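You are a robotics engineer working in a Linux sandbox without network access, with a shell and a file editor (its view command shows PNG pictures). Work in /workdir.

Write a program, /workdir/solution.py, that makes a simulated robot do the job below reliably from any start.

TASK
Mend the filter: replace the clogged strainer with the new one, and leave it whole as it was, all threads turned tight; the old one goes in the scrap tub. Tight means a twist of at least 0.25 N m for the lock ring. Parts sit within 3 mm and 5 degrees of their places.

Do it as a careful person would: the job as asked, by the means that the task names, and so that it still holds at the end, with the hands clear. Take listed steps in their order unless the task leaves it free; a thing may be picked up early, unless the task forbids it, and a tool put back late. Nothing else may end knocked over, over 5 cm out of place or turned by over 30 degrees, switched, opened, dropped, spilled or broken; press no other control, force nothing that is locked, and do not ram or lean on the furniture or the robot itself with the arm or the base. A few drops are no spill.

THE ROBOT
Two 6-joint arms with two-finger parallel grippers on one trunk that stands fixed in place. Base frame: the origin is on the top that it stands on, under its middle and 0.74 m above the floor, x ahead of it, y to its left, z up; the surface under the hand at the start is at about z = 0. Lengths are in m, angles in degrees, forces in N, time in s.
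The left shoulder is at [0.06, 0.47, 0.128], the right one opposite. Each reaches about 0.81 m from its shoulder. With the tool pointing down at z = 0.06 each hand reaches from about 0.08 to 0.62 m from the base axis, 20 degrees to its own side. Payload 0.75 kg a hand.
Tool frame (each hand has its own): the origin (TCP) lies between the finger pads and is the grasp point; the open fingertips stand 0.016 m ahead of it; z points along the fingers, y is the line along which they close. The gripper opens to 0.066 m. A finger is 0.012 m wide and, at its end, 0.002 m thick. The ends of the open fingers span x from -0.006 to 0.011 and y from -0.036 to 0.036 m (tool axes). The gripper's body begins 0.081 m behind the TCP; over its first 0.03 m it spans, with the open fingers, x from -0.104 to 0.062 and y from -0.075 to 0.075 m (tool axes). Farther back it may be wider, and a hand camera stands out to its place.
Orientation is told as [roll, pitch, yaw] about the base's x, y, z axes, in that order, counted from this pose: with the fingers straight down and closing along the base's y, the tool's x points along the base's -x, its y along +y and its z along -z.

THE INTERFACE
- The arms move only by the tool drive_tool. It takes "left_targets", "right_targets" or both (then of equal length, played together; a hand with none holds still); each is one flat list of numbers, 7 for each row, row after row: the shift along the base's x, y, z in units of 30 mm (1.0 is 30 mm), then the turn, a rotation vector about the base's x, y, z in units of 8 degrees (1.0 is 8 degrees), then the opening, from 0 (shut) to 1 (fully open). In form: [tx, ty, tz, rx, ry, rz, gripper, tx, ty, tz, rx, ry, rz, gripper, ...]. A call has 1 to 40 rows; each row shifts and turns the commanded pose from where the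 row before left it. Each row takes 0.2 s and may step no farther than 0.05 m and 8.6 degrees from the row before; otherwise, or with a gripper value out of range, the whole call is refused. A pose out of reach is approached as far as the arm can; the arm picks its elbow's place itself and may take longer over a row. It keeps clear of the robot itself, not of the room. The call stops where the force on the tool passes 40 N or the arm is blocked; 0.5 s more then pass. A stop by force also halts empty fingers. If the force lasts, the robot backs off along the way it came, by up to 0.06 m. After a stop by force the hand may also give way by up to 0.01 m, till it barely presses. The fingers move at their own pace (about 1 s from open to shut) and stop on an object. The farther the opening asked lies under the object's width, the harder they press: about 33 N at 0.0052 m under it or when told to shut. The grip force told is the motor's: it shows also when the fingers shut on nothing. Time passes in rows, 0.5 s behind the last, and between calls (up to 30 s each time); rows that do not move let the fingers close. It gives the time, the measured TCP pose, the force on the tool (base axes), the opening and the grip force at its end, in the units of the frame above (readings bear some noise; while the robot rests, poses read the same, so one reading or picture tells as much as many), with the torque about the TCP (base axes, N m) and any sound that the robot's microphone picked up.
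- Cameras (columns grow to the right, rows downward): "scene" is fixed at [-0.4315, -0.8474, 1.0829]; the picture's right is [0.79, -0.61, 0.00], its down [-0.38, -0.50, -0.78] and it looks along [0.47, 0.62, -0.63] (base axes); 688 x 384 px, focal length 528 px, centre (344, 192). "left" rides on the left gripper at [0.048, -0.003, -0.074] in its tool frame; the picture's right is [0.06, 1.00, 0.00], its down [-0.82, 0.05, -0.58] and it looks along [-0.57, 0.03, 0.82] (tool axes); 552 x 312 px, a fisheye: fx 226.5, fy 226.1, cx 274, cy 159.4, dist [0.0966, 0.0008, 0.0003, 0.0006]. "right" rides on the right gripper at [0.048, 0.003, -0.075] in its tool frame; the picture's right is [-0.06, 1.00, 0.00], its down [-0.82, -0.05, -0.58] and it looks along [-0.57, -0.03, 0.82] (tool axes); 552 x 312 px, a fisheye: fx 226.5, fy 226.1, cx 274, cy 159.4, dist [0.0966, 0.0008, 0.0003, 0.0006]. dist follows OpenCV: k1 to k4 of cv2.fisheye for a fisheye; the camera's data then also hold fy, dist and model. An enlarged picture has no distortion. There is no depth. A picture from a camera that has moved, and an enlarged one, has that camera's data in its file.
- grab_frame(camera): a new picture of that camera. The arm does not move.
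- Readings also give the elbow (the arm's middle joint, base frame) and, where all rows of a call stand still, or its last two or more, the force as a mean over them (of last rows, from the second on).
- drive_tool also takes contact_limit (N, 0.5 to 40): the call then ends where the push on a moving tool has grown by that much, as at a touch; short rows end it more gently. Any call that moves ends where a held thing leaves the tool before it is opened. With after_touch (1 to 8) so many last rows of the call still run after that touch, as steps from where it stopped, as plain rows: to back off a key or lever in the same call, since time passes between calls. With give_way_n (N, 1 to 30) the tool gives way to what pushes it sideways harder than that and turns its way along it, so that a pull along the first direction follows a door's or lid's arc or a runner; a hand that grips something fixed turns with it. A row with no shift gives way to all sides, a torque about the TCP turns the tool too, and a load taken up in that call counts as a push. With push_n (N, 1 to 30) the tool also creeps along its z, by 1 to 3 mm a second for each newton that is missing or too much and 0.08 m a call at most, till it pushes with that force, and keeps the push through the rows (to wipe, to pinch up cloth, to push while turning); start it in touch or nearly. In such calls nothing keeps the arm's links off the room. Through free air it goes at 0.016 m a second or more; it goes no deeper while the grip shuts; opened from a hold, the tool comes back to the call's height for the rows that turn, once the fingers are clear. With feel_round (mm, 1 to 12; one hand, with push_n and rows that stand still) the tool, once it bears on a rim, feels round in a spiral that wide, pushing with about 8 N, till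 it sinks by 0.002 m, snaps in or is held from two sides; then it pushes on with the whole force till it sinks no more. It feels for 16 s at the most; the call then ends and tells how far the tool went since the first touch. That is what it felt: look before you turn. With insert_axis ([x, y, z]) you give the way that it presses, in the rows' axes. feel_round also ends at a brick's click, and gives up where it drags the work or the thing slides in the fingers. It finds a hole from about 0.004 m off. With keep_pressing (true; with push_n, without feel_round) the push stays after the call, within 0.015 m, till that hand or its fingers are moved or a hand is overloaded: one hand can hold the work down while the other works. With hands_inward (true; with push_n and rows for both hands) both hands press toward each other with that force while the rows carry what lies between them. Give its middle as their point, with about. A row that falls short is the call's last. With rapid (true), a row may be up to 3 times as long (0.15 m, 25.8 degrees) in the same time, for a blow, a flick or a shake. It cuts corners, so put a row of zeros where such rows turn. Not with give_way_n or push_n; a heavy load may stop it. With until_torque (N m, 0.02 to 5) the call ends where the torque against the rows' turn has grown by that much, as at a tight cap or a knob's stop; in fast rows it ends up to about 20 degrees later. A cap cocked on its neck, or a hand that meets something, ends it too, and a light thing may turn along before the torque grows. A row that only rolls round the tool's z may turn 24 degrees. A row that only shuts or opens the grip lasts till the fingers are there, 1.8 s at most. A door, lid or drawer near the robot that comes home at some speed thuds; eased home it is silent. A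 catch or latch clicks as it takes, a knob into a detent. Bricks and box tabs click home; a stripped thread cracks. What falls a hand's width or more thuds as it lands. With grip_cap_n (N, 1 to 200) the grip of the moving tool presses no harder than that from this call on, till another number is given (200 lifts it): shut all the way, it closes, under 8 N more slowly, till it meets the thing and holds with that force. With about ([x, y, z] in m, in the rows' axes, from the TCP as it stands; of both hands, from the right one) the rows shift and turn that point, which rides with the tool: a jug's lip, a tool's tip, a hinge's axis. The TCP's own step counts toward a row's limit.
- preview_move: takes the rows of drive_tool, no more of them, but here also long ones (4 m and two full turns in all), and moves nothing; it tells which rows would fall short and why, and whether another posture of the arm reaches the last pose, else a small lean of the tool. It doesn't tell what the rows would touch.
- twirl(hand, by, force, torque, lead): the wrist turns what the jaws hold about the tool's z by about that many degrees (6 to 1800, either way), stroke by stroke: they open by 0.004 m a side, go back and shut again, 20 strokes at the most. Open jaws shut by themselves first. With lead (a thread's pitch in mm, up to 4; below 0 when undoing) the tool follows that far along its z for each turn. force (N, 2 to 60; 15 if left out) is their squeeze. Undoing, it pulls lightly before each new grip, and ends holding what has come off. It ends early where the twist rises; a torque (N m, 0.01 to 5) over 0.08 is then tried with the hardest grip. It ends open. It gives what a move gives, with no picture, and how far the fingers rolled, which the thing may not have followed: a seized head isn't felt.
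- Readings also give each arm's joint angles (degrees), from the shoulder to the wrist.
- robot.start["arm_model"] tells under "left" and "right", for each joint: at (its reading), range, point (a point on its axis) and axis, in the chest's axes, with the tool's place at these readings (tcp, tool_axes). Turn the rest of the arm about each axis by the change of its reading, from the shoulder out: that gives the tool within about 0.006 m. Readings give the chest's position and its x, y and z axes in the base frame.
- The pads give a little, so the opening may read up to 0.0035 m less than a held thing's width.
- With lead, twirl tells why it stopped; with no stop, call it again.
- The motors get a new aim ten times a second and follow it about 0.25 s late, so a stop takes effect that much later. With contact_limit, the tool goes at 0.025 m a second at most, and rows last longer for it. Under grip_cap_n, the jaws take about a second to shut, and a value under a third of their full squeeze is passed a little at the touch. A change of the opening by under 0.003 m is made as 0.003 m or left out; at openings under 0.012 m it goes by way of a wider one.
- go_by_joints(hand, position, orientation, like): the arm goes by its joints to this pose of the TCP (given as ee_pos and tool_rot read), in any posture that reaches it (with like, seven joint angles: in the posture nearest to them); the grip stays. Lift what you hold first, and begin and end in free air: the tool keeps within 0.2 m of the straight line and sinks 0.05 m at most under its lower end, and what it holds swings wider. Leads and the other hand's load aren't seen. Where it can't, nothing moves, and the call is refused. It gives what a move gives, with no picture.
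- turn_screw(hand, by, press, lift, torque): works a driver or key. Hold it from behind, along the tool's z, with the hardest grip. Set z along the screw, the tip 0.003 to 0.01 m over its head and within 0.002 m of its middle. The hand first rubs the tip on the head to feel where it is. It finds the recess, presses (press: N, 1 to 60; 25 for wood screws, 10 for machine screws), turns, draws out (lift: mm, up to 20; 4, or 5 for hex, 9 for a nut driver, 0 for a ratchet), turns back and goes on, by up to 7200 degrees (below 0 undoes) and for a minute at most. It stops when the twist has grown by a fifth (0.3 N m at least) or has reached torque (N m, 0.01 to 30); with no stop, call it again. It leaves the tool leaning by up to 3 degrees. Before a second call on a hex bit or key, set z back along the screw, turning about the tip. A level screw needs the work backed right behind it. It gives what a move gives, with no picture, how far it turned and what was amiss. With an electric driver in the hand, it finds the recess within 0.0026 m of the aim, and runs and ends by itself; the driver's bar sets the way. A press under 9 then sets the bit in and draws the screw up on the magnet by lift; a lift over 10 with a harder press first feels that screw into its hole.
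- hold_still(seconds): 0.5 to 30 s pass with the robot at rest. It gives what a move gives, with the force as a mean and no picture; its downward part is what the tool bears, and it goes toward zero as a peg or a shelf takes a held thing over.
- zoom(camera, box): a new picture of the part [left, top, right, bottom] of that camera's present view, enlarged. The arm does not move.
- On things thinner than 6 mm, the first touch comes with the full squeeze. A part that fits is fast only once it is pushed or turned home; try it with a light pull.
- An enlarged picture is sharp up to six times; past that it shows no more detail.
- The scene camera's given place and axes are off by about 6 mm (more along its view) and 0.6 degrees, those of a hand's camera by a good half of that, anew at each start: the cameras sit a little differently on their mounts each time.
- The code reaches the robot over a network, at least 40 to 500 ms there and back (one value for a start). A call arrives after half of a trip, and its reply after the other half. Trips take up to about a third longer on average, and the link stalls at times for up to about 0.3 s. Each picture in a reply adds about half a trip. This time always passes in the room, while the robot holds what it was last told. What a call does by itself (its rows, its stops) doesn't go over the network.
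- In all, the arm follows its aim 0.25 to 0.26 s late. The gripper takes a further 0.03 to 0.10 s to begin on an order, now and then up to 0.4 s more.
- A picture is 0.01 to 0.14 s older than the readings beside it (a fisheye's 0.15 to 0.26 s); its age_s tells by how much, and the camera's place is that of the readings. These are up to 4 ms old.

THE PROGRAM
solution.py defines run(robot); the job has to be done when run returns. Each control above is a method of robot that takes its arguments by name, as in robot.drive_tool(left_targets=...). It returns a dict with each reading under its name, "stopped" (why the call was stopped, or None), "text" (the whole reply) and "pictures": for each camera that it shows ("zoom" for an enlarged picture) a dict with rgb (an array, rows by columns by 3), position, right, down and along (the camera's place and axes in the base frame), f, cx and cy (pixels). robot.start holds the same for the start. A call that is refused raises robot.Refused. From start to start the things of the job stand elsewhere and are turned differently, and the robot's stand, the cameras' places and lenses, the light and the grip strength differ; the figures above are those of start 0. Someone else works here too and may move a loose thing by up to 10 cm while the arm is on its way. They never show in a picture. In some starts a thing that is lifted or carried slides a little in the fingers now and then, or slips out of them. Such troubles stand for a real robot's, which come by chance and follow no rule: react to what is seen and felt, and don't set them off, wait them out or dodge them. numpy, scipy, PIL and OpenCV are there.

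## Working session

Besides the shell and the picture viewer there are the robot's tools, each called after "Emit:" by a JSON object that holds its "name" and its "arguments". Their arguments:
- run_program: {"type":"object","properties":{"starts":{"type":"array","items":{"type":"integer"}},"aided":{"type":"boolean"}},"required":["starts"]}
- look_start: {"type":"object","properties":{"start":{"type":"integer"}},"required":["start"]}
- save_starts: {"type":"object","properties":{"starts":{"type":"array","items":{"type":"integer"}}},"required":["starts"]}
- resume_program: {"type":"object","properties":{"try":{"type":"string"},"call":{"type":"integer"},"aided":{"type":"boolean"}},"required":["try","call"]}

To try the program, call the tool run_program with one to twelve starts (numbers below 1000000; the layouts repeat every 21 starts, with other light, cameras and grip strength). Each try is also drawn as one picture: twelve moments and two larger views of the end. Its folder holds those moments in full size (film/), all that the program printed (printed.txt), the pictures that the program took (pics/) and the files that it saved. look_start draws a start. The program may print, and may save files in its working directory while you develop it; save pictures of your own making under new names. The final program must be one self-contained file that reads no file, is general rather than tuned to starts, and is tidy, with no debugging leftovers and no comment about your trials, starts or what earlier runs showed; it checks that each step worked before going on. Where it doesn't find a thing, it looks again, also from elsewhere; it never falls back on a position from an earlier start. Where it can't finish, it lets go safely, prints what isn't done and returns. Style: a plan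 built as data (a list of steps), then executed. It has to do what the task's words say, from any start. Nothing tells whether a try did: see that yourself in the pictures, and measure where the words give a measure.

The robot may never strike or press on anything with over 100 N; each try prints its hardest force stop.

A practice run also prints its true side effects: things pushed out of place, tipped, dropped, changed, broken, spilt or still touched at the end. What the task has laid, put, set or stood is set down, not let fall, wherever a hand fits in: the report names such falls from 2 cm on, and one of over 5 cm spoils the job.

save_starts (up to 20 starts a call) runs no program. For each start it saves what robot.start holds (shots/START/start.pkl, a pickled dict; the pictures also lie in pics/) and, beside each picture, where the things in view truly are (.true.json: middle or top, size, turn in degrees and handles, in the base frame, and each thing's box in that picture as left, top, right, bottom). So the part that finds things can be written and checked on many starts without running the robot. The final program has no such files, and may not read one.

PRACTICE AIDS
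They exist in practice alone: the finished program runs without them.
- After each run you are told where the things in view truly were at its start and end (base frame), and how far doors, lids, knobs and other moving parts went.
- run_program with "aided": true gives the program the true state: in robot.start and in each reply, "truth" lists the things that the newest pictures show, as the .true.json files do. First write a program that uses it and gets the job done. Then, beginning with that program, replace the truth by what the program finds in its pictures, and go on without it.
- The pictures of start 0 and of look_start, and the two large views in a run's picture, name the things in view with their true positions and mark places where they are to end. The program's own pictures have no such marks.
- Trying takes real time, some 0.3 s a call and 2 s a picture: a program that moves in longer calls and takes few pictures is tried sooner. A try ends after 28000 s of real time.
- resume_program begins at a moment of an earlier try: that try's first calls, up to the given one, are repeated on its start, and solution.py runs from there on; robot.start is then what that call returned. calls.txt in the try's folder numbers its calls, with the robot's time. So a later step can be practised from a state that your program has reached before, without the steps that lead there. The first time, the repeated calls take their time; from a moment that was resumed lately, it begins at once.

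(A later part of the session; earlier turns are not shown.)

```bash
cd /workdir; cat src/6job.py
```

```text
# ------------------------------------------------------------------------------------- the job

STANDOFF, HOVER, PLAY = 55 * MM, 12 * MM, 18 * MM
FIRST_LIFT, FIRST_TWIST = 30 * MM, 15 * DEG
TOO_HEAVY = 7.5  # N: more than the lid weighs, less than the whole filter
SPINS = [frame(turn=UP * angle * DEG) for angle in range(0, 360, 15)]
IN_HAND, SLID = doubt(2, 0.4, 2, 1, 3), doubt(3, 0.3, 5, 0.7, 6)
SETTLED = doubt(1.5, 1.5, 3, 1.5, 1.5)
# Heights over the canister's foot, and that of a loose ring hanging on the lifted lid.
LID_HEIGHT, RING_NEARLY_TIGHT, RING_FREE = 116.2 * MM, 103.4 * MM, 110.8 * MM
RING_HANGING = -14.1 * MM
RISE_PER_RADIAN = 3 * MM / (2 * np.pi)
RING_WIDTH, CANISTER_WIDTH = 58.7 * MM, 57.6 * MM
LIGHT_GRIP, HARDEST_GRIP = 6, 200
# Twists in N m, beyond what it takes to run the ring along its thread.
SEATED, TIGHT, FIRM, BINDING = 0.1, 0.28, 0.36, 0.45
STROKES = 24
TRIES = 8

# How a part is held: its width there, the height at which the pads lie, the squeeze in N, and
# how far over its seat it is let go.
Grip = namedtuple("Grip", "width height force release")
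# Where a part goes: the holder, the part's possible poses in the holder's frame, how far it
# must rise to come free, and by how much its middle may be off.
Seat = namedtuple("Seat", "holder poses depth slack")


def flat(span, height=0.0):
    return [frame(UP * height, UP * angle * DEG) for angle in range(0, span, 6)]


def on_side(span, height, dip=0.0):
    return [pose @ frame(turn=(0, 90 * DEG + dip, 0)) for pose in flat(span, height)]


def furnish(cell):
    """Tell the cell what things there are, how they fit together and how to search for them."""
    standing, loose = doubt(25, 25), doubt(0.8, 0.8, 1, 0.7, 0.7)
    cell.add("trunk", [TRUNK])
    cell.add("canister", [CANISTER], search=Search(
        [[(KNOB, LID_HEIGHT, ["red"])], [(CANISTER, 0, ["black", "hole"])]],
        [np.eye(4)], standing, proof=LIKELY))
    cell.add("valves", [VALVES], "canister")
    cell.add("board", [PLATE], search=Search(
        [[(PLATE, 0, ["slate", "black", "bore", "hole"])]], flat(90), doubt(25, 25, 0, 0, 0, 6), 4))
    cell.add("wide socket", [WIDE_SOCKET], "board", (60, 60, 0))
    cell.add("narrow socket", [NARROW_SOCKET], "board", (60, -60, 0))
    cell.add("stub", [STUB], "board", (-55, 55, 0))
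    cell.add("tub", [TUB_FLOOR, *TUB_WALLS], search=Search(
        [[(TUB_MOUTH, 0, ["yellow"])]], flat(180), doubt(25, 25, 0, 0, 0, 6)))
    strainer_rests = [frame(UP * 6 * MM)] + on_side(180, 19 * MM)
    cell.add("new strainer", [NEW_STRAINER], search=Search(
        [[(NEW_STRAINER, 0, ["white", "mesh", "grey"])]], strainer_rests, doubt(25, 25, 4)))
    cell.add("old strainer", [OLD_STRAINER], "canister", (0, 0, 12), loose, Search(
        [[(OLD_STRAINER, 0, ["dirt"])]], strainer_rests, doubt(25, 25, 4)))
    cell.add("sheath", [SHEATH], "canister", (0, 0, 40), loose, Search(
        [[(SHEATH, 0, ["black", "hole"])]], on_side(360, 15 * MM, -4 * DEG), standing))
    cell.add("lid", [LID], "canister", (0, 0, 116.2), doubt(0.2, 0.2, 0.2), Search(
        [[(KNOB, 0, ["red"]), (LID, 0, ["blue", "grey", "mesh", "bore"]),
          (ROD, 0, ["grey", "mesh", "white"])]], on_side(360, 32 * MM), standing))
    cell.add("ring", [RING], "lid", (0, 0, -14.4), doubt(0.2, 0.2, 0.5))
    cell.add("magnet", [KNOB, ROD], "lid", spread=doubt(0, 0, 0.3))
    cell.unseen = {cell.things["trunk"], cell.things["valves"]}


def grasp_pose(height, lean):
    """The tool in a part's frame, its pads at this height of the part's axis."""
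    return tool_pose(UP * height, 0.0, lean * DEG) @ frame(-PAD)


def backed(tool, way=STANDOFF):
    return tool @ frame(-UP * way)


def end_for_end(part):
    return frame(UP * part.box[:, 2].max(), (0, np.pi, 0))


GRIPS = {
    "lid": Grip(42.4 * MM, 49 * MM, 25, -1.5 * MM),
    "sheath": Grip(24 * MM, 107 * MM, 20, 0.5 * MM),
    "old strainer": Grip(36.7 * MM, 115 * MM, 20, 2 * MM),
    "new strainer": Grip(36.7 * MM, 115 * MM, 20, 2 * MM),
}
BENEATH = {"lid": "sheath", "sheath": "old strainer"}
PARKING = {"lid": "narrow socket", "sheath": "wide socket", "old strainer": "tub", "new strainer": "board"}
LEANS = {25: 0.0, 35: 0.3, 15: 0.3, 5: 1.0, 75: 1.0, 85: 1.2, 65: 1.5, 50: 2.0}  # with their costs
TUB_POSES = [frame(UP * 23 * MM, UP * angle) @ frame(turn=(0, 90 * DEG, 0)) @ frame(-UP * 66 * MM)
             for angle in (0, np.pi)]
BOARD_POSES = [frame((x * MM, y * MM, 9 * MM)) for x, y in product((-65, -10), (-65, -10))]
SEATS = {
    ("lid", "canister"): Seat("canister", [frame(UP * LID_HEIGHT)], 100 * MM, 3 * MM),
    ("sheath", "canister"): Seat("canister", [frame(UP * 40 * MM)], 92 * MM, 3 * MM),
    ("old strainer", "canister"): Seat("canister", [frame(UP * 12 * MM)], 104 * MM, 3 * MM),
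    ("new strainer", "canister"): Seat("canister", [frame(UP * 12 * MM)], 104 * MM, 3 * MM),
    ("lid", "narrow socket"): Seat("narrow socket", [frame(UP * 75.2 * MM)], 45 * MM, 10 * MM),
    ("sheath", "wide socket"): Seat("wide socket", [frame(UP * 9 * MM)], 45 * MM, 10 * MM),
    ("old strainer", "tub"): Seat("tub", TUB_POSES, 110 * MM, 50 * MM),
    ("new strainer", "board"): Seat("board", BOARD_POSES, 20 * MM, 15 * MM),
}


class Job:
    """The actions that the plan is made of; each one looks before it acts and checks afterwards."""

    def __init__(self, robot):
        self.cell = Cell(robot)
        furnish(self.cell)
        self.belief, self.things = self.cell.belief, self.cell.things
        self.left, self.right = self.cell.arms.values()
        self.canister, self.lid, self.ring = (self.things[name] for name in ("canister", "lid", "ring"))
        self.ways_out, self.running_torques = {}, [0.12]

    # Knowing where things are

    def calibrate(self, side):
        """Learn from the picture of its own fingers how a hand's camera sits."""
        arm = self.cell.arms[side]
        for place in LOOKOUTS[side]:
            self.cell.travel(arm, lookout(*place))
            if self.cell.match(arm, self.cell.picture(arm), arm.fingers, PLAIN, 8) > PLAIN:
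                return
        raise Trouble(f"the {side} camera does not show its own fingers")

    def survey(self, side, *names):
        """Find the things that stand free, where they were or else anywhere."""
        arm = self.cell.arms[side]
        for thing in map(self.things.get, names):
            if thing.parent is None:
                self.cell.travel(arm, lookout(*LOOKOUTS[side][0]))
                proof = self.cell.searches[thing].proof
                if thing in self.cell.missing or not self.cell.look(arm, thing, good=proof):
                    self.cell.find(arm, thing)
        self.withdraw(side)

    def fence_leaflet(self):
        """Keep the hands out of the room behind the tub, where the leaflet stands."""
        self.cell.unseen.add(self.cell.add("leaflet", [LEAFLET_ROOM], place=self.things["tub"].point() / MM))

    def expect(self, arm, thing):
        """Look at a thing close by, and at what it stands on; a part that is gone from there is lost."""
        ground = thing.lineage()[-1]
        heads = dict.fromkeys([ground, thing])
        if self.cell.look(arm, *heads, around=[thing]):
            return
        for head in heads:
            self.belief.loosen(head.name, SHIFTED)
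        if self.cell.look(arm, *heads, good=(LIKELY + SURE) / 2, around=[thing]):
            return
        if thing is not ground:
            self.cell.missing.add(thing)
            if not self.cell.look(arm, ground, good=(LIKELY + SURE) / 2):
                self.cell.missing.discard(thing)
        raise Trouble(f"the {thing.name} is not where it was")

    def seat_in(self, part, seat, pose):
        """Expect a part in a seat from now on."""
        spread = SETTLED if upright(pose) else LYING / 2
        part.put(pose, spread, self.things[seat.holder], part.box[:, 2].mean())
        if part is self.lid:
            height = RING_FREE - LID_HEIGHT if seat.holder == "canister" else RING_HANGING
            self.ring.put(frame(UP * height), doubt(0.5, 0.5, 2), part)

    def sits(self, part, seat):
        middle, holder = part.box.mean(0), self.things[seat.holder]
        misses = [carry(part.pose(), middle) - carry(holder.pose() @ pose, middle) for pose in seat.poses]
        return not isinstance(part.parent, Arm) and length(np.array(misses)).min() < seat.slack

    def retrace(self, part):
        """Look for a lost part: in its seats first, then everywhere."""
        for (name, holder), seat in SEATS.items():
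            if name == part.name and holder != "board":
                arm = self.right if "socket" in holder else self.left
                self.cell.travel(arm, lookout(*LOOKOUTS[arm.side][0]))
                self.seat_in(part, seat, seat.poses[0])
                self.cell.missing.discard(part)
                if self.cell.look(arm, part, good=SURE):
                    return
                self.cell.missing.add(part)
        if part is self.lid:
            self.ring.put(frame(), doubt(1, 1, 16, 4, 4), part, 19 * MM)
        self.cell.find(self.left if part.name == "old strainer" else self.right, part)

    # Choosing how to hold

    def station(self, arm, grasp, poses, depth, opening, part, holder=None):
        """The cost and the pose of the handiest way round to have a held part at one of the poses."""
        options = []
        for pose, spin in product(poses, SPINS):
            tool = pose @ spin @ grasp
            stops = [backed(tool), tool, moved(tool, UP * depth)]
            options.append((arm.awkwardness(*stops), pose @ spin, stops))
        hand, load = hand_cloud(opening), carry(inverse(part.pose()), self.cell.outlines(part))
        own = self.cell.family(part)
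        fitting = self.cell.family(holder) if holder is self.canister else holder.lineage() if holder else []
        around_hand, around_load = self.cell.obstacles(arm, own), self.cell.obstacles(arm, own + fitting)
        best = np.inf, None
        for cost, pose, (off, on, up) in sorted(options, key=lambda option: option[0]):
            if cost >= best[0]:
                break
            hands = np.vstack([carry(tool, hand) for tool in (off, backed(on, STANDOFF / 2), on, up)])
            gaps = clearances(hands, around_hand)
            if holder:
                loads = np.vstack([carry(pose, load) + UP * rise for rise in (2 * MM, depth / 2, depth)])
                gaps = np.r_[gaps, clearances(loads, around_load)[1:]]
            cost += (((ROOM - gaps) / (10 * MM)) ** 2).sum() if gaps.min() > 0.5 * MM else np.inf
            best = min(best, (cost, pose), key=lambda option: option[0])
        return best

    def seat_station(self, arm, grasp, part, seat):
        holder = self.things[seat.holder]
        poses = [holder.pose() @ pose for pose in seat.poses]
        opening = GRIPS[part.name].width + PLAY
        return self.station(arm, grasp, poses, seat.depth + HOVER, opening, part, holder)

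    def depth_of(self, part):
        """How far a part must rise from where it is to be free."""
        seat = part.parent and SEATS[part.name, part.parent.name]
        return seat.depth + HOVER if seat else 50 * MM

    def choose_grasp(self, arm, part, seat):
        """The tool in the part's frame that suits best both where the part is and where it goes.

        A strainer may be taken by either end; the second pose is that in the part's frame once
        the held end counts as its top.
        """
        grip, best = GRIPS[part.name], (np.inf, None, None)
        ends = [np.eye(4)] + [end_for_end(part)] * ("strainer" in part.name and not upright(part.pose()))
        for lean, cost in LEANS.items():
            grasp = grasp_pose(grip.height, lean)
            if cost < best[0]:
                cost += self.seat_station(arm, grasp, part, seat)[0]
            for end in ends if cost < best[0] else ():
                more, pose = self.station(arm, grasp, [part.pose() @ end], self.depth_of(part),
                                          grip.width + PLAY, part)
                if cost + more < best[0]:
                    best = cost + more, inverse(part.pose()) @ pose @ grasp, grasp
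        return best[1:] if best[0] < np.inf else None

    # Taking hold

    def reach(self, arm, thing, grasp, opening):
        """Bring the open fingers round a thing, to a pose in its frame."""
        def tool_at(way):
            tool = backed(thing.pose() @ grasp, way)
            return arm.eased_into_reach(tool) if way else tool

        self.cell.travel(arm, tool_at(STANDOFF))
        arm.set_fingers(opening)
        for _ in range(3):
            self.expect(arm, thing)
            if length(gap(arm.pose(), tool_at(STANDOFF))[:3]) < 5 * MM:
                break
            self.cell.travel(arm, tool_at(STANDOFF), speed=0.015)
        self.ways_out[arm] = arm.pose()
        for way in (25 * MM, 0.0):
            arm.go(tool_at(way), speed=0.015)
            self.expect(arm, thing)
            arm.settle(tool_at(way), PAD)
        state(arm, "reached", tool_at(0))

    def grips(self, arm, width):
        return -4 * MM < arm.opening - width < 2.5 * MM

    def clasp(self, arm, width, force):
        if arm.set_fingers(0.0, grip_cap_n=force):
            arm.set_fingers(0.0)
        if not self.grips(arm, width):
            raise Trouble(f"the {arm.side} fingers did not close on a width of {width / MM:.0f} mm")

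    def leave(self, arm):
        """Go back out the way the hand came in."""
        if arm in self.ways_out:
            arm.go(self.ways_out[arm], speed=0.015, free=not self.cell.family(arm))
            del self.ways_out[arm]

    def let_go(self, arm, opening):
        arm.set_fingers(opening)
        self.ways_out[arm] = arm.eased_into_reach(backed(arm.pose()))
        self.leave(arm)

    def take(self, arm, part, seat):
        """Pick a part up and lift it clear."""
        grip, depth, origin = GRIPS[part.name], self.depth_of(part), part.parent
        grasp = self.choose_grasp(arm, part, seat)
        if not grasp:
            raise Trouble(f"no way to hold the {part.name}")
        in_part, in_turned_part = grasp
        self.reach(arm, part, in_part, grip.width + PLAY)
        self.clasp(arm, grip.width, grip.force)
        held = inverse(arm.pose()) @ part.pose() @ in_part @ inverse(in_turned_part)
        pinch, axis = carry(held, UP * grip.height), held[:3, 2]
        held = moved(held, pinch * (0, -1, 0), swing(axis, unit(axis * (1, 0, 1))), about=pinch)
        part.put(held, IN_HAND, arm, grip.height)
        if part is self.lid:
            self.ring.put(frame(UP * RING_HANGING), doubt(0.3, 0.3, 1), part)
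        self.ways_out[arm] = moved(arm.pose(), UP * depth)
        if origin is self.canister and part.name in BENEATH:
            self.draw_out(arm, part, self.things[BENEATH[part.name]])
        self.leave(arm)

    def draw_out(self, arm, part, beneath):
        """Lift a part out of the canister alone, rubbing off what clings to it; failing that, put it back.
< truncated lines 306-337 >
....cell.other(arm), thing, gap(start, arm.pose())[2])

    # Setting down

    def watch(self, arm, part, holder, slide):
        """Measure a held part and what it goes into; whether both show.

        Over the canister, which the part often hides, the other hand's camera helps from the side.
        """
        if not self.grips(arm, GRIPS[part.name].width):
            raise Trouble(f"the {part.name} has left the fingers")
        heads, seen = (part, holder.lineage()[-1]), []
        self.belief.loosen(part.name, slide)
        self.cell.unsettle(heads[1])
        for viewer in [arm] + [self.cell.other(arm)] * (holder is self.canister):
            view = self.cell.picture(viewer, self.cell.outlines(part, holder))
            seen.append([self.cell.match(viewer, view, self.cell.family(head), LIKELY, 6) > LIKELY
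                         for head in heads])
        return np.any(seen, axis=0).all()

    def set_down(self, arm, part, seat):
        """Line a held part up over its seat, lower it in stages under watch, and let go."""
        holder, grip = self.things[seat.holder], GRIPS[part.name]
        pose = self.seat_station(arm, inverse(part.pose()) @ arm.pose(), part, seat)[1]
        if pose is None:
            raise Trouble(f"no way to bring the {part.name} to the {holder.name}")
        seated = inverse(holder.pose()) @ pose
        foot = UP * carry(inverse(part.pose()), self.cell.outlines(part))[:, 2].min()

        def tool_at(rise):
            return moved(holder.pose() @ seated, UP * rise) @ inverse(part.pose()) @ arm.pose()

        def miss(rise):
            return carry(part.pose(), foot) - carry(holder.pose() @ seated, foot) - UP * rise

        def correct(rise, tries):
            arm.settle(tool_at(rise), carry(inverse(arm.pose()) @ part.pose(), foot), tries)

        self.cell.travel(arm, tool_at(seat.depth + HOVER + 5 * MM))
        rise = seat.depth + 6 * MM
        for slide in (SLID, SLID / 3, SLID / 3, SLID / 3, SLID / 3):
            if not self.watch(arm, part, holder, slide):
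                raise Trouble(f"the {part.name} is not seen over the {holder.name}")
            state(arm, f"hover {(miss(rise) / MM).round(1)}"); relative(part, holder)
            if length(miss(rise) * (1, 1, 0.5)) < 2 * MM:
                break
            if length(miss(rise)) > 5 * MM:
                arm.go(tool_at(rise), speed=0.01)
            correct(rise, 2)
        self.ways_out[arm] = moved(arm.pose(), UP * 6 * MM)
        for rise in (seat.depth - 7 * MM, 45 * MM, 15 * MM, grip.release):
            if rise < seat.depth - 6 * MM:
                arm.go(tool_at(rise), speed=0.01)
                self.watch(arm, part, holder, SLID / 4)
                state(arm, f"rise {rise / MM:.0f} {(miss(rise) / MM).round(1)}"); relative(part, holder)
                if length(miss(rise)[:2]) > 2.5 * MM or miss(rise)[2] > 4 * MM:
                    correct(rise, 2)
                if miss(rise)[2] > 5 * MM:
                    raise Trouble(f"the {part.name} does not go down into the {holder.name}")
        correct(grip.release, 2)
        state(arm, f"release {(miss(0) / MM).round(1)}")
        self.seat_in(part, seat, seated)
        self.let_go(arm, grip.width + PLAY)

    def bring(self, arm, part, seat):
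        """Bring a part to a seat and see that it sits there."""
        if part.parent is not arm:
            self.take(arm, part, seat)
        self.set_down(arm, part, seat)
        if not upright(arm.pose()):
            self.cell.travel(arm, lookout(*LOOKOUTS[arm.side][0]))
        self.expect(arm, part)
        if not self.sits(part, seat):
            raise Trouble(f"the {part.name} does not sit right in the {seat.holder}")

    def move(self, side, name, holder):
        """Move a part; one that has strayed out of the hand's reach, the other hand puts in the canister."""
        arm, part, seat = self.cell.arms[side], self.things[name], SEATS[name, holder]
        helper, strayed = self.cell.other(arm), part.parent is None and not self.sits(part, seat)
        if part.parent is helper or strayed and not self.choose_grasp(arm, part, seat):
            self.withdraw(side)
            self.bring(helper, part, SEATS[name, "canister"])
            self.withdraw(helper.side)
        if not self.sits(part, seat):
            self.bring(arm, part, seat)

    def stand_up(self, side, name):
        """Stand a lying strainer on the board, where it can be taken from above."""
        arm, part, seat = self.cell.arms[side], self.things[name], SEATS[name, "board"]
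        lying = part.parent is None and not upright(part.pose())
        if part.parent is arm or lying and self.choose_grasp(arm, part, seat):
            self.bring(arm, part, seat)

    def withdraw(self, side):
        self.cell.travel(self.cell.arms[side], lookout(*RESTS[side]))

    # The lock ring

    def ring_height(self):
        return (inverse(self.canister.pose()) @ self.ring.pose())[2, 3]

    def over_ring(self, facing):
        return tool_pose(self.canister.point(self.ring_height() + 12 * MM), facing) @ frame(-PAD)

    def set_hands(self):
        """One hand holds the canister, the other straddles the ring; returns its span of facings."""
        grasp = grasp_pose(83 * MM, 85) @ frame(UP * 2 * MM)
        pose = self.station(self.right, grasp, [self.canister.pose()], 0.0, FULL_OPENING, self.canister)[1]
        if pose is None:
            raise Trouble("no room to hold the canister")
        self.reach(self.right, self.canister, inverse(self.canister.pose()) @ pose @ grasp, FULL_OPENING)
        self.clasp(self.right, CANISTER_WIDTH, HARDEST_GRIP)
        low = heading(-self.right.pose()[:3, 2]) + 48 * DEG
        high = min(low + 140 * DEG, self.left.bearing(self.canister.point()) + 155 * DEG)
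        straddle = inverse(self.canister.pose()) @ self.over_ring(low)
        self.reach(self.left, self.canister, straddle, FULL_OPENING)
        return low, high

    def clear_hands(self):
        self.let_go(self.left, FULL_OPENING)
        self.let_go(self.right, FULL_OPENING)

    def grip_ring(self, facing):
        """Take the ring anew, after a look at how high it stands."""
        self.left.set_fingers(FULL_OPENING)
        self.left.go(self.over_ring(facing))
        self.belief.loosen("ring", doubt(0, 0, 1))
        self.expect(self.left, self.canister)
        self.left.settle(self.over_ring(facing), PAD, tries=2)
        self.clasp(self.left, RING_WIDTH, HARDEST_GRIP)
        state(self.left, f"gripped, ring {self.ring_height() / MM:.1f}", self.over_ring(facing))

    def turn_ring(self, angle, draw, speed, **options):
        """Turn the gripped ring along its thread, the hand's aim `draw` higher.

        Returns the stop, if any, and by how much more than the thread's lead the ring has risen.
        """
        arm, gripped, holding = self.left, self.left.pose(), self.right.pose()
        drawn = moved(gripped, UP * draw)
        goal = moved(drawn, UP * RISE_PER_RADIAN * angle, -drawn[:3, 2] * angle, carry(drawn, PAD))
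        stop = arm.drive(arm.route([drawn, goal], speed), free=False, **options)
        way = gap(gripped, arm.pose()) - gap(holding, self.right.pose())
        state(arm, f"turned {way[5] / DEG:.1f} rose {way[2] / MM:.1f} twist {self.twist():.2f} R {self.right.torque[2]}", goal)
        self.ring.nudge(min(RISE_PER_RADIAN * way[5], RING_FREE - self.ring_height()))
        if not self.grips(arm, RING_WIDTH):
            raise Trouble("the lock ring has left the fingers")
        return stop, way[2] - RISE_PER_RADIAN * way[5]

    def twist(self):
        """The twist on the ring beyond that of running it along its thread."""
        return abs(self.left.torque[2]) - np.median(self.running_torques)

    def rest_ring(self, rise):
        """Lower the freed ring and ease the grip: one that is dropped may spin and catch its thread."""
        self.left.go(moved(self.left.pose(), -UP * rise), speed=0.008, free=False)
        self.left.set_fingers(0.0, grip_cap_n=LIGHT_GRIP, rest=3)
        self.ring.nudge(RING_FREE - self.ring_height())

    def undo_ring(self):
        """Break the ring loose in short turns, then run it up till a light pull lifts it off its thread."""
        if self.lid.parent is not self.canister:
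            return
        (low, high), loose = self.set_hands(), False
        for _ in range(STROKES):
            self.grip_ring(low)
            if self.ring_height() > RING_FREE - 2.5 * MM:
                rise = self.turn_ring(high - low, 8 * MM, 0.025, until_torque=BINDING)[1]
                if rise > 3.5 * MM:
                    self.rest_ring(rise)
                    self.clear_hands()
                    return
            elif loose:
                self.left.check(self.turn_ring(high - low, 1 * MM, 0.03)[0])
                self.running_torques.append(abs(self.left.torque[2]))
            else:
                self.turn_ring(12 * DEG, 0.0, 0.008)
                loose = self.twist() < SEATED
        raise Trouble("the lock ring does not come undone")

    def seat_ring(self, span):
        """Turn the gripped ring on in steps, small ones once it resists; returns the greatest twist.

        Fingers that slip roll off the ring, so only a few small steps are made in one grip.
        """
        twists = [0.0]
        while span > 0 and twists[-1] < FIRM and sum(twist > SEATED for twist in twists) < 7:
            step = 2.2 * DEG if max(twists[-3:]) > SEATED else 6 * DEG
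            self.turn_ring(-step, 0.0, 0.015)
            twists.append(self.twist())
            span -= step
        return max(twists)

    def tighten_ring(self):
        """Run the ring down its thread and draw it tight; a ring that binds higher up is backed off."""
        (low, high), twists, stops = self.set_hands(), [], [None]
        for _ in range(STROKES):
            self.grip_ring(high)
            owed = (self.ring_height() - RING_NEARLY_TIGHT) / RISE_PER_RADIAN
            if twists or owed < 45 * DEG:
                twists.append(self.seat_ring(high - low))
                if twists[-1] > FIRM or sum(twist > TIGHT for twist in twists) > 2:
                    self.clear_hands()
                    return
            else:
                stops.append(self.turn_ring(-min(owed, high - low), -1 * MM, 0.025, until_torque=BINDING)[0])
                if all(stops[-2:]):
                    self.grip_ring(low)
                    self.turn_ring(high - low, 3 * MM, 0.025, until_torque=BINDING)
        raise Trouble("the lock ring does not get tight")

    def inspect(self):
        """See that the filter stands whole, with the ring run right down."""
        self.cell.travel(self.left, lookout(*LOOKOUTS["left"][0]))
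        self.belief.loosen("ring", doubt(0, 0, 1))
        self.expect(self.left, self.canister)
        say("ring height", self.ring_height() / MM)
        if self.ring_height() > RING_NEARLY_TIGHT + 2 * MM:
            raise Trouble("the lock ring stands too high")

    # When something went wrong

    def free(self, side):
        """Bring a hand out of the work; it keeps a part that it still holds."""
        arm = self.cell.arms[side]
        arm.call("hold_still", seconds=1)
        for part in self.cell.family(arm)[:1]:
            if not self.grips(arm, GRIPS[part.name].width):
                self.cell.missing.add(part)
        if not self.cell.family(arm):
            arm.set_fingers(max(arm.opening + PLAY, 45 * MM))
        self.leave(arm)
        self.withdraw(side)

    def park(self, side):
        """Set down what a hand still holds: at its parking place, or else straight below."""
        arm = self.cell.arms[side]
        for part in self.cell.family(arm)[:1]:
            try:
                self.set_down(arm, part, SEATS[part.name, PARKING[part.name]])
            except Trouble:
                lowered = moved(arm.pose(), -UP * self.cell.outlines(part)[:, 2].min())
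                arm.drive(arm.route([lowered], 0.005), free=False, contact_limit=6)
                part.put(part.pose(), SETTLED)
                self.let_go(arm, FULL_OPENING)
            self.withdraw(side)

    def recover(self):
        """Clear the hands and see anew where everything is."""
        self.free("left")
        self.free("right")
        self.cell.mistrust()
        self.survey("left", "canister", *["tub"] * (len(self.cell.family(self.things["tub"])) == 1))
        self.survey("right", "board")
        for name in GRIPS:
            part = self.things[name]
            if part in self.cell.missing and part.parent:
                self.retrace(part)
                self.withdraw("left")
            elif not part.parent:
                self.survey("left" if name == "old strainer" else "right", name)


Step = namedtuple("Step", "title actions")

PLAN = [
    Step("find the things", [
        (Job.calibrate, "right"), (Job.survey, "right", "board", "new strainer"),
        (Job.calibrate, "left"), (Job.survey, "left", "canister", "tub"), (Job.fence_leaflet,)]),
    Step("undo the ring and take off the lid with the magnet", [
        (Job.undo_ring,), (Job.withdraw, "left"), (Job.stand_up, "right", "new strainer"),
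        (Job.move, "right", "lid", "narrow socket")]),
    Step("take out the sheath", [(Job.move, "right", "sheath", "wide socket")]),
    Step("lay the clogged strainer in the tub", [
        (Job.move, "left", "old strainer", "tub"), (Job.withdraw, "left")]),
    Step("put the new strainer in", [
        (Job.stand_up, "right", "new strainer"), (Job.move, "right", "new strainer", "canister")]),
    Step("put the sheath back", [(Job.move, "right", "sheath", "canister")]),
    Step("put the lid back with the magnet", [(Job.move, "right", "lid", "canister")]),
    Step("tighten the ring", [(Job.tighten_ring,), (Job.withdraw, "left"), (Job.withdraw, "right"),
                              (Job.inspect,)]),
    Step("clear the hands", [(Job.withdraw, "left"), (Job.withdraw, "right")]),
]
RETREAT = [Step(f"{verb} the {side} hand", [(action, side)])
           for verb, action in (("withdraw", Job.free), ("empty", Job.park)) for side in ("left", "right")]


def attempt(job, step, tries=TRIES):
    """Whether the step worked, at once or after clearing the hands and looking again."""
    for tried in range(tries):
        try:
            if tried:
                job.recover()
            for action, *arguments in step.actions:
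                action(job, *arguments)
            return True
        except (Trouble, job.cell.robot.Refused, ValueError) as trouble:
            print(f"Trying to {step.title}: {trouble}")
    return False


def run(robot):
    job = Job(robot)
    for index, step in enumerate(PLAN):
        if not attempt(job, step):
            for way_out in RETREAT:
                attempt(job, way_out, 1)
            print("Not done:", "; ".join(step.title for step in PLAN[index:]))
            return
    print("The filter is mended.")
```

```bash
cd /workdir; sed -n 300,342p src/6job.py; cat src/3sight.py
```

```text
        if origin is self.canister and part.name in BENEATH:
            self.draw_out(arm, part, self.things[BENEATH[part.name]])
        self.leave(arm)

    def draw_out(self, arm, part, beneath):
        """Lift a part out of the canister alone, rubbing off what clings to it; failing that, put it back.

        The lid turns anticlockwise as it rises, since a ring rubbed the other way catches its thread.
        """
        start = arm.pose()
        raised = moved(start, UP * FIRST_LIFT, UP * FIRST_TWIST * (part is self.lid), part.point())
        rubbing = [moved(raised, 3 * MM * level(turn * 120 * DEG), UP * (-1) ** turn * 10 * DEG, part.point())
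                   for turn in range(6)]
        for way in [[]] + [rubbing] * 5:
            arm.go(*way, raised, speed=0.008, free=False)
            state(arm, "lifted", raised)
            if part is self.lid and self.ring_holds_on(arm, start):
                break
            if not self.clings(beneath, arm, start):
                arm.go(self.ways_out[arm], speed=0.012)
                if not self.clings(beneath, arm, start):
                    return
        arm.go(start, moved(start, -UP * 15 * MM), start, speed=0.008, free=False)
        seat = SEATS[part.name, "canister"]
        self.seat_in(part, seat, seat.poses[0])
        self.let_go(arm, GRIPS[part.name].width + PLAY)
        raise Trouble(f"the {part.name} does not come out alone")

    def ring_holds_on(self, arm, start):
        """Whether the canister has come up with the lid, or the magnet alone while the ring stayed down."""
        left_behind = RING_FREE - LID_HEIGHT - RING_HANGING - gap(start, arm.pose())[2]
        return -arm.force[2] > TOO_HEAVY or self.cell.seems_raised(arm, self.ring, left_behind)

    def clings(self, thing, arm, start):
        """Whether a thing in the canister has risen along with the hand."""
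        self.belief.loosen("canister", SHIFTED / 3)
        return thing.parent is self.canister and self.cell.seems_raised(
            self.cell.other(arm), thing, gap(start, arm.pose())[2])

    # Setting down

    def watch(self, arm, part, holder, slide):
        """Measure a held part and what it goes into; whether both show.


# --------------------------------------------------------------------------------------- sight

WORK_AREA = np.array([(-0.1, -0.56), (0.58, 0.5)])
UNSURE = 0.4
LIKELY, SURE, PLAIN = 0.42, 0.6, 0.72  # shares of an outline that a picture bears out
PICTURE_WORTH = 10  # the errors along an outline go together: it tells as much as so many points


class Thing:
    """Solids with an uncertain pose, on the table or riding on another thing or a hand."""

    def __init__(self, belief, name, solids):
        self.belief, self.name, self.solids = belief, name, solids
        self.parent, self.base, self.tail = None, np.eye(4), np.eye(4)
        self.box = np.vstack([solid.box for solid in solids])
        self.cloud = np.vstack([solid.cloud for solid in solids])

    def put(self, pose, spread, parent=None, pivot=0.0):
        """Expect it at this pose in the parent's frame; it may tilt about the pivot's height."""
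        self.parent, self.base = parent, pose @ frame(UP * pivot)
        self.tail = frame(-UP * pivot)
        self.belief.reset(self.name, spread)

    def nudge(self, rise=0.0, spin=0.0):
        self.tail = self.tail @ frame(UP * rise, UP * spin)

    def pose(self, mean=None):
        own = self.base @ self.belief.offset(self.name, mean) @ self.tail
        return self.parent.pose(mean) @ own if self.parent else own

    def point(self, height=0.0):
        return carry(self.pose(), UP * height)

    def lineage(self):
        return [self] + (self.parent.lineage() if self.parent else [])

    def unknowns(self):
        return [self.name] + (self.parent.unknowns() if self.parent else [])


class View:
    """A picture with its lens; points and rays are in the camera's frame."""

    def __init__(self, picture):
        self.rgb = picture["rgb"]
        self.image = cv2.GaussianBlur(self.rgb.astype(np.float32), (0, 0), 1.0)
        self.size = np.array(self.rgb.shape[1::-1])
        self.focal = np.array([picture["f"], picture.get("fy", picture["f"])])
        self.centre = np.array([picture["cx"], picture["cy"]])
        self.bend = picture["dist"] if picture.get("model") == "fisheye" else None
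        axes = np.array([picture["right"], picture["down"], picture["along"]]).T
        self.told = frame(picture["position"], Rotation.from_matrix(axes).as_rotvec())

    def stretch(self, angle):
        return 1 + sum(k * angle ** (2 * i + 2) for i, k in enumerate(self.bend))

    def pixels(self, points):
        if self.bend is None:
            return points[:, :2] / np.maximum(points[:, 2:], 1e-3) * self.focal + self.centre
        angle = np.arctan2(length(points[:, None, :2]), points[:, 2:])
        return unit(points[:, :2]) * angle * self.stretch(angle) * self.focal + self.centre

    def rays(self, pixels):
        plane = (np.asarray(pixels, float) - self.centre) / self.focal
        if self.bend is None:
            return unit(np.c_[plane, np.ones(len(plane))])
        angle = radius = length(plane[:, None])
        for _ in range(10):
            angle = radius / self.stretch(angle)
        return np.c_[unit(plane) * np.sin(angle), np.cos(angle)]

    def grid(self):
        """The rays of every fourth pixel, row by row, and the number of rows."""
        pixels = np.mgrid[2:self.size[0]:4, 2:self.size[1]:4].T
        return self.rays(pixels.reshape(-1, 2)), len(pixels)

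    def misfits(self, light=1.0):
        """How unlike each pixel is to each paint; the hue counts far more than the brightness."""
        shade = np.array([[1, -1, 0], [0, -0.6, 0.6], [0.07, 0.07, 0.07]]).T
        found, known = (np.log(rgb + 12) @ shade for rgb in (self.image * light, PAINT_COLOURS))
        return length(found[:, :, None] - known)

    def paints(self):
        """The nearest paint of each pixel, with the table's wood as the measure of the light."""
        middle = self.image[:130, 170:380].reshape(-1, 3)
        red, green, blue = middle.T
        wood = middle[(red > 1.1 * blue) & (blue > 0.4 * green) & (green > 50)]
        return self.misfits(PAINT_COLOURS[0] / np.median(wood, axis=0) if len(wood) > 500 else 1.0).argmin(2)


def as_seen(camera, things):
    return [(solid, inverse(camera) @ thing.pose()) for thing in things for solid in thing.solids]


def first_hits(solids, rays):
    """For each ray: the distance to the nearest solid, which solid, which face, which paint."""
    far = np.full(len(rays), np.inf)
    solid, face, paint = np.full(len(rays), -1), np.zeros(len(rays), int), np.zeros(len(rays), int)
    for index, (shape, pose) in enumerate(solids):
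        middle = carry(pose, shape.box.mean(0))
        radius = length(shape.box - shape.box.mean(0)).max()
        near = np.flatnonzero(middle @ middle - (rays @ middle) ** 2 < radius ** 2)
        if len(near):
            distance, which = shape.hit(inverse(pose)[:3, 3], rays[near] @ pose[:3, :3])
            nearer = distance < far[near]
            near, which = near[nearer], which[nearer]
            far[near], solid[near] = distance[nearer], index
            face[near], paint[near] = which, shape.paints[which]
    return far, solid, face, paint


class Outline:
    """The edges that some things should show in a view, and how the picture bears them out."""

    def __init__(self, view, camera, things, others, mean):
        self.view = view
        solids, found = [], []
        for owner, thing in enumerate(things + others):
            pose = inverse(camera) @ thing.pose(mean)
            for shape in thing.solids:
                if owner < len(things):
                    far = length(carry(pose, shape.box.mean(0)))
                    points, tangents = shape.edges(inverse(pose)[:3, 3], 7 * far / view.focal[0])
                    seen = carry(pose, points)
                    pixels = view.pixels(seen)
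                    along = view.pixels(carry(pose, points + 1e-4 * tangents)) - pixels
                    shown = (seen[:, 2] > 0.02) & ((pixels > 4) & (pixels < view.size - 5)).all(1)
                    found.append([column[shown] for column in (
                        points, pixels, unit(along[:, ::-1] * [1, -1]), length(seen),
                        np.full(len(points), owner), np.full(len(points), len(solids)))])
                solids.append((shape, pose))
        points, pixels, normals, distance, owners, own = map(np.concatenate, zip(*found))
        rays = view.rays(np.vstack([pixels - 1.2 * normals, pixels + 1.2 * normals, pixels]))
        far, solid, face, paint = (column.reshape(3, -1) for column in first_hits(solids, rays))
        shown = ((far[2] > distance - 1.2 * MM) & (solid[:2] == own).any(0)
                 & ((solid[0] != solid[1]) | (face[0] != face[1])))
        self.points, self.pixels, self.normals = points[shown], pixels[shown], normals[shown]
        self.owners = owners[shown]
        first, second = PAINT_COLOURS[paint[:2, shown]]
        self.contrast, self.strong = unit(second - first), length(second - first) > 75
        self.hue = unit(np.cross(first, second))
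        self.tinted = np.isin(paint[:2, shown], paint_codes("slate", "wood")).all(0) & self.strong

    def across(self, camera, things, mean):
        """Where the edge points fall along their normals under another estimate."""
        poses = np.array([inverse(camera) @ thing.pose(mean) for thing in things])[self.owners]
        seen = np.einsum("nij,nj->ni", poses[:, :3, :3], self.points) + poses[:, :3, 3]
        return (self.view.pixels(seen) * self.normals).sum(1)

    def matches(self, reach):
        """How far off each edge is found along its normal, and how clear it is (0 to 1).

        Between slate and wood the change of hue counts, which the board's shadow lacks.
        """
        steps = np.arange(-reach - 1, reach + 1.01, 0.5)
        grid = self.pixels[:, None] + steps[:, None] * self.normals[:, None]
        along = self.normals[:, None, ::-1] * [1, -1]
        strip = np.mean([cv2.remap(self.view.image, (grid + side * along).astype(np.float32), None,
                                   cv2.INTER_LINEAR, borderMode=cv2.BORDER_REPLICATE)
                         for side in (-2, 0, 2)], axis=0)
        slope, steps = (strip[:, 4:] - strip[:, :-4]) / 2, steps[2:-2]
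        size, signed = length(slope), (slope * self.contrast[:, None]).sum(2)
        edge = size * 0.7 + np.where(self.strong[:, None], 0.3 * signed + 0.2 * signed.clip(None, 0), 0)
        light = length(strip.mean(1))
        hue = (np.cross(strip[:, 2:-2], slope) * self.hue[:, None]).sum(2) / (light[:, None] + 1)
        edge = np.where(self.tinted[:, None], 2 * hue + 0.1 * edge, edge)
        left, middle, right = edge[:, :-2], edge[:, 1:-1], edge[:, 2:]
        peak, steps = (middle >= left) & (middle > right), steps[1:-1]
        merit = peak * np.sqrt(np.clip(middle, 0, 40)) / (1 + (steps / (0.7 * reach)) ** 2)
        best = np.arange(len(merit)), merit.argmax(1)
        bend = np.minimum(left[best] - 2 * middle[best] + right[best], -1e-6)
        fine = 0.25 * np.clip((left[best] - right[best]) / bend, -1, 1)
        faint = 0.9 + 0.008 * light
        return steps[best[1]] + fine, peak[best] * np.clip((middle[best] / faint - 1) / 4, 0, 1)

    def best_shift(self, reach):
        """The shift of the whole outline that lays it on the most edges."""
        image = cv2.GaussianBlur(self.view.image, (0, 0), 1.5)
        slopes = [np.pad(cv2.Sobel(image, -1, *order, scale=1 / 8), ((reach,), (reach,), (0,)))
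                  for order in ((1, 0), (0, 1))]
        votes = np.zeros((reach + 1, reach + 1), np.float32)
        for i in range(0, len(self.pixels), max(1, len(self.pixels) // 250)):
            u, v = np.round(self.pixels[i]).astype(int)
            window = np.s_[v:v + 2 * reach + 1:2, u:u + 2 * reach + 1:2]
            slope = slopes[0][window] * self.normals[i, 0] + slopes[1][window] * self.normals[i, 1]
            edge = slope @ self.contrast[i] if self.strong[i] else length(slope) / 2
            votes += np.clip(edge, 0, 10)
        row, column = np.unravel_index(cv2.GaussianBlur(votes, (0, 0), 1).argmax(), votes.shape)
        return 2.0 * np.array([column, row]) - reach

    def support(self):
        """The share of the outline that the picture shows where it is expected."""
        if len(self.pixels) < 15:
            return 0.0
        off, clear = self.matches(3)
        return np.average((np.abs(off) < 1.5) & (clear > 0.2), weights=0.15 + self.strong)


def fit(belief, view, arm, things, others, good, tries):
    """Lay the things' outlines on the picture; the belief takes the result if it is good."""
    slots = belief.free(arm.camera_unknowns() + [n for thing in things for n in thing.unknowns()])
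    prior, spread = belief.mean[slots], belief.cov[np.ix_(slots, slots)]
    firmness = np.linalg.inv(spread)

    def with_values(values):
        mean = belief.mean.copy()
        mean[slots] = values
        return mean

    def outline_at(values):
        mean = with_values(values)
        return Outline(view, arm.camera(mean), things, others, mean)

    def across(outline, values):
        mean = with_values(values)
        return outline.across(arm.camera(mean), things, mean)

    def refine(values, search):
        for reach in ((0, 40, 29, 20, 14, 10) if search else ()) + (7, 5, 3, 3, 2):
            outline = outline_at(values)
            if len(outline.pixels) < 15:
                return 0.0, values, None, None
            here = across(outline, values)
            slope = np.array([across(outline, values + 1e-3 * step) - here
                              for step in np.eye(len(slots))]).T / 1e-3
            if reach:
                off, clear = outline.matches(reach)
                trust, tolerance = (clear * (0.1 + outline.strong), 0.7) if reach > 7 else (clear, 0.35)
            else:
                blur = np.sqrt(((slope @ spread) * slope).sum(1).mean())
                off = outline.normals @ outline.best_shift(int(np.clip(3.5 * blur, 12, 160)))
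            change = np.zeros(len(slots))
            for _ in range(5):
                weight = (trust / (reach + (off - slope @ change) ** 2 / (tolerance ** 2 * reach)) ** 2
                          if reach else np.full(len(off), 1e-2))
                normal = (slope.T * weight) @ slope + firmness
                change = np.linalg.solve(normal, slope.T @ (weight * off) + firmness @ (prior - values))
            values = values + change
        support = outline_at(values).support()
        surprise = (values - prior) @ firmness @ (values - prior)
        return support - 0.002 * surprise, values, normal - firmness, weight.sum()

    draws = np.random.default_rng(0).multivariate_normal(prior, spread, tries)
    results = []
    for values, search in [(prior, False), (prior, True)] + [(draw, True) for draw in draws]:
        results.append(refine(values, search))
        merit, values, evidence, amount = max(results, key=lambda result: result[0])
        if merit > PLAIN and len(results) > 1:
            break
    if merit > good:
        pull = (evidence + firmness) @ (values - prior)
        share = min(1.0, PICTURE_WORTH / amount)
        cov = np.linalg.inv(share * evidence + firmness)
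        belief.condition(slots, prior + share * cov @ pull, cov)
    return merit


def painted_share(view, near, paints):
    """For each pixel, how much it counts as having one of the paints; what is near hides it."""
    rays, rows = view.grid()
    hidden = (np.isfinite(first_hits(near, rays)[0]) | (rays[:, 2] < 0.55)).reshape(rows, -1)
    hidden = cv2.resize(cv2.dilate(hidden.astype(np.uint8), np.ones((3, 3))), tuple(view.size)) > 0
    painted = np.isin(view.paints(), paint_codes(*paints)) & ~hidden
    _, patches, sizes, _ = cv2.connectedComponentsWithStats((~painted).astype(np.uint8), connectivity=4)
    painted |= sizes[patches, cv2.CC_STAT_AREA] < 2500
    return cv2.GaussianBlur(np.where(hidden, UNSURE, painted), (0, 0), 1.5)


def filling(view, camera, painted, solid, pose, shifts):
    """For each shift of a pose, how much more of the paint lies within the solid than around it."""
    middle, half = solid.box.mean(0), np.ptp(solid.box, axis=0) / 2
    inside = middle + half * list(product(*[np.linspace(-0.92, 0.92, 5) if size > 40 * MM
                                            else (-0.6, 0, 0.6) for size in half]))
    square = np.array([step[:2] / np.abs(step).max() for step in map(level, np.arange(24) * 15 * DEG)])
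    around = middle + square @ np.diag(half + 7 * MM)[np.abs(pose[2, :3]) < 0.7]
    spots = shifts[:, None] + carry(pose, np.vstack([inside, around]))
    pixels = view.pixels(carry(inverse(camera), spots.reshape(-1, 3))).astype(np.float32)
    share = cv2.remap(painted, pixels.reshape(len(shifts), -1, 2), None, cv2.INTER_LINEAR, borderValue=UNSURE)
    return share[:, :len(inside)].mean(1) - share[:, len(inside):].mean(1)


def guesses(view, camera, marks, rests):
    """Poses at which the marks (solid, its height, where its paint shows) fit the view; best first."""
    solid, height, painted = marks[0]
    rays = view.rays(np.argwhere(painted[::2, ::2] > 0.6)[:, ::-1] * 2) @ camera[:3, :3].T
    floor = camera[:3, 3] - rays * camera[2, 3] / np.minimum(rays[:, 2:], -1e-3)
    rays = rays[((floor[:, :2] > WORK_AREA[0]) & (floor[:, :2] < WORK_AREA[1])).all(1) & (rays[:, 2] < -0.55)]
    rays, found, kept = rays[::len(rays) // 1500 + 1], [], []
    for rest in rests if len(rays) else ():
        centre = carry(rest, solid.box.mean(0) + UP * height)
        places = camera[:3, 3] + rays * (centre[2] - camera[2, 3]) / rays[:, 2:]
        score = np.mean([filling(view, camera, shown, shape, rest @ frame(UP * rise), places - centre)
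                         for shape, rise, shown in marks], axis=0)
        found += [(score[i], places[i], moved(rest, places[i] - centre)) for i in np.argsort(-score)[:60]]
    apart = np.ptp(solid.box, axis=0).max() / 2
    for score, place, pose in sorted(found, key=lambda guess: -guess[0]):
        if score > 0.3 and all(length(place - other) > apart or pose[:3, 2] @ rival[:3, 2] < 0.3
                               for other, rival in kept):
            kept.append((place, pose))
    return [pose for _, pose in kept]
```

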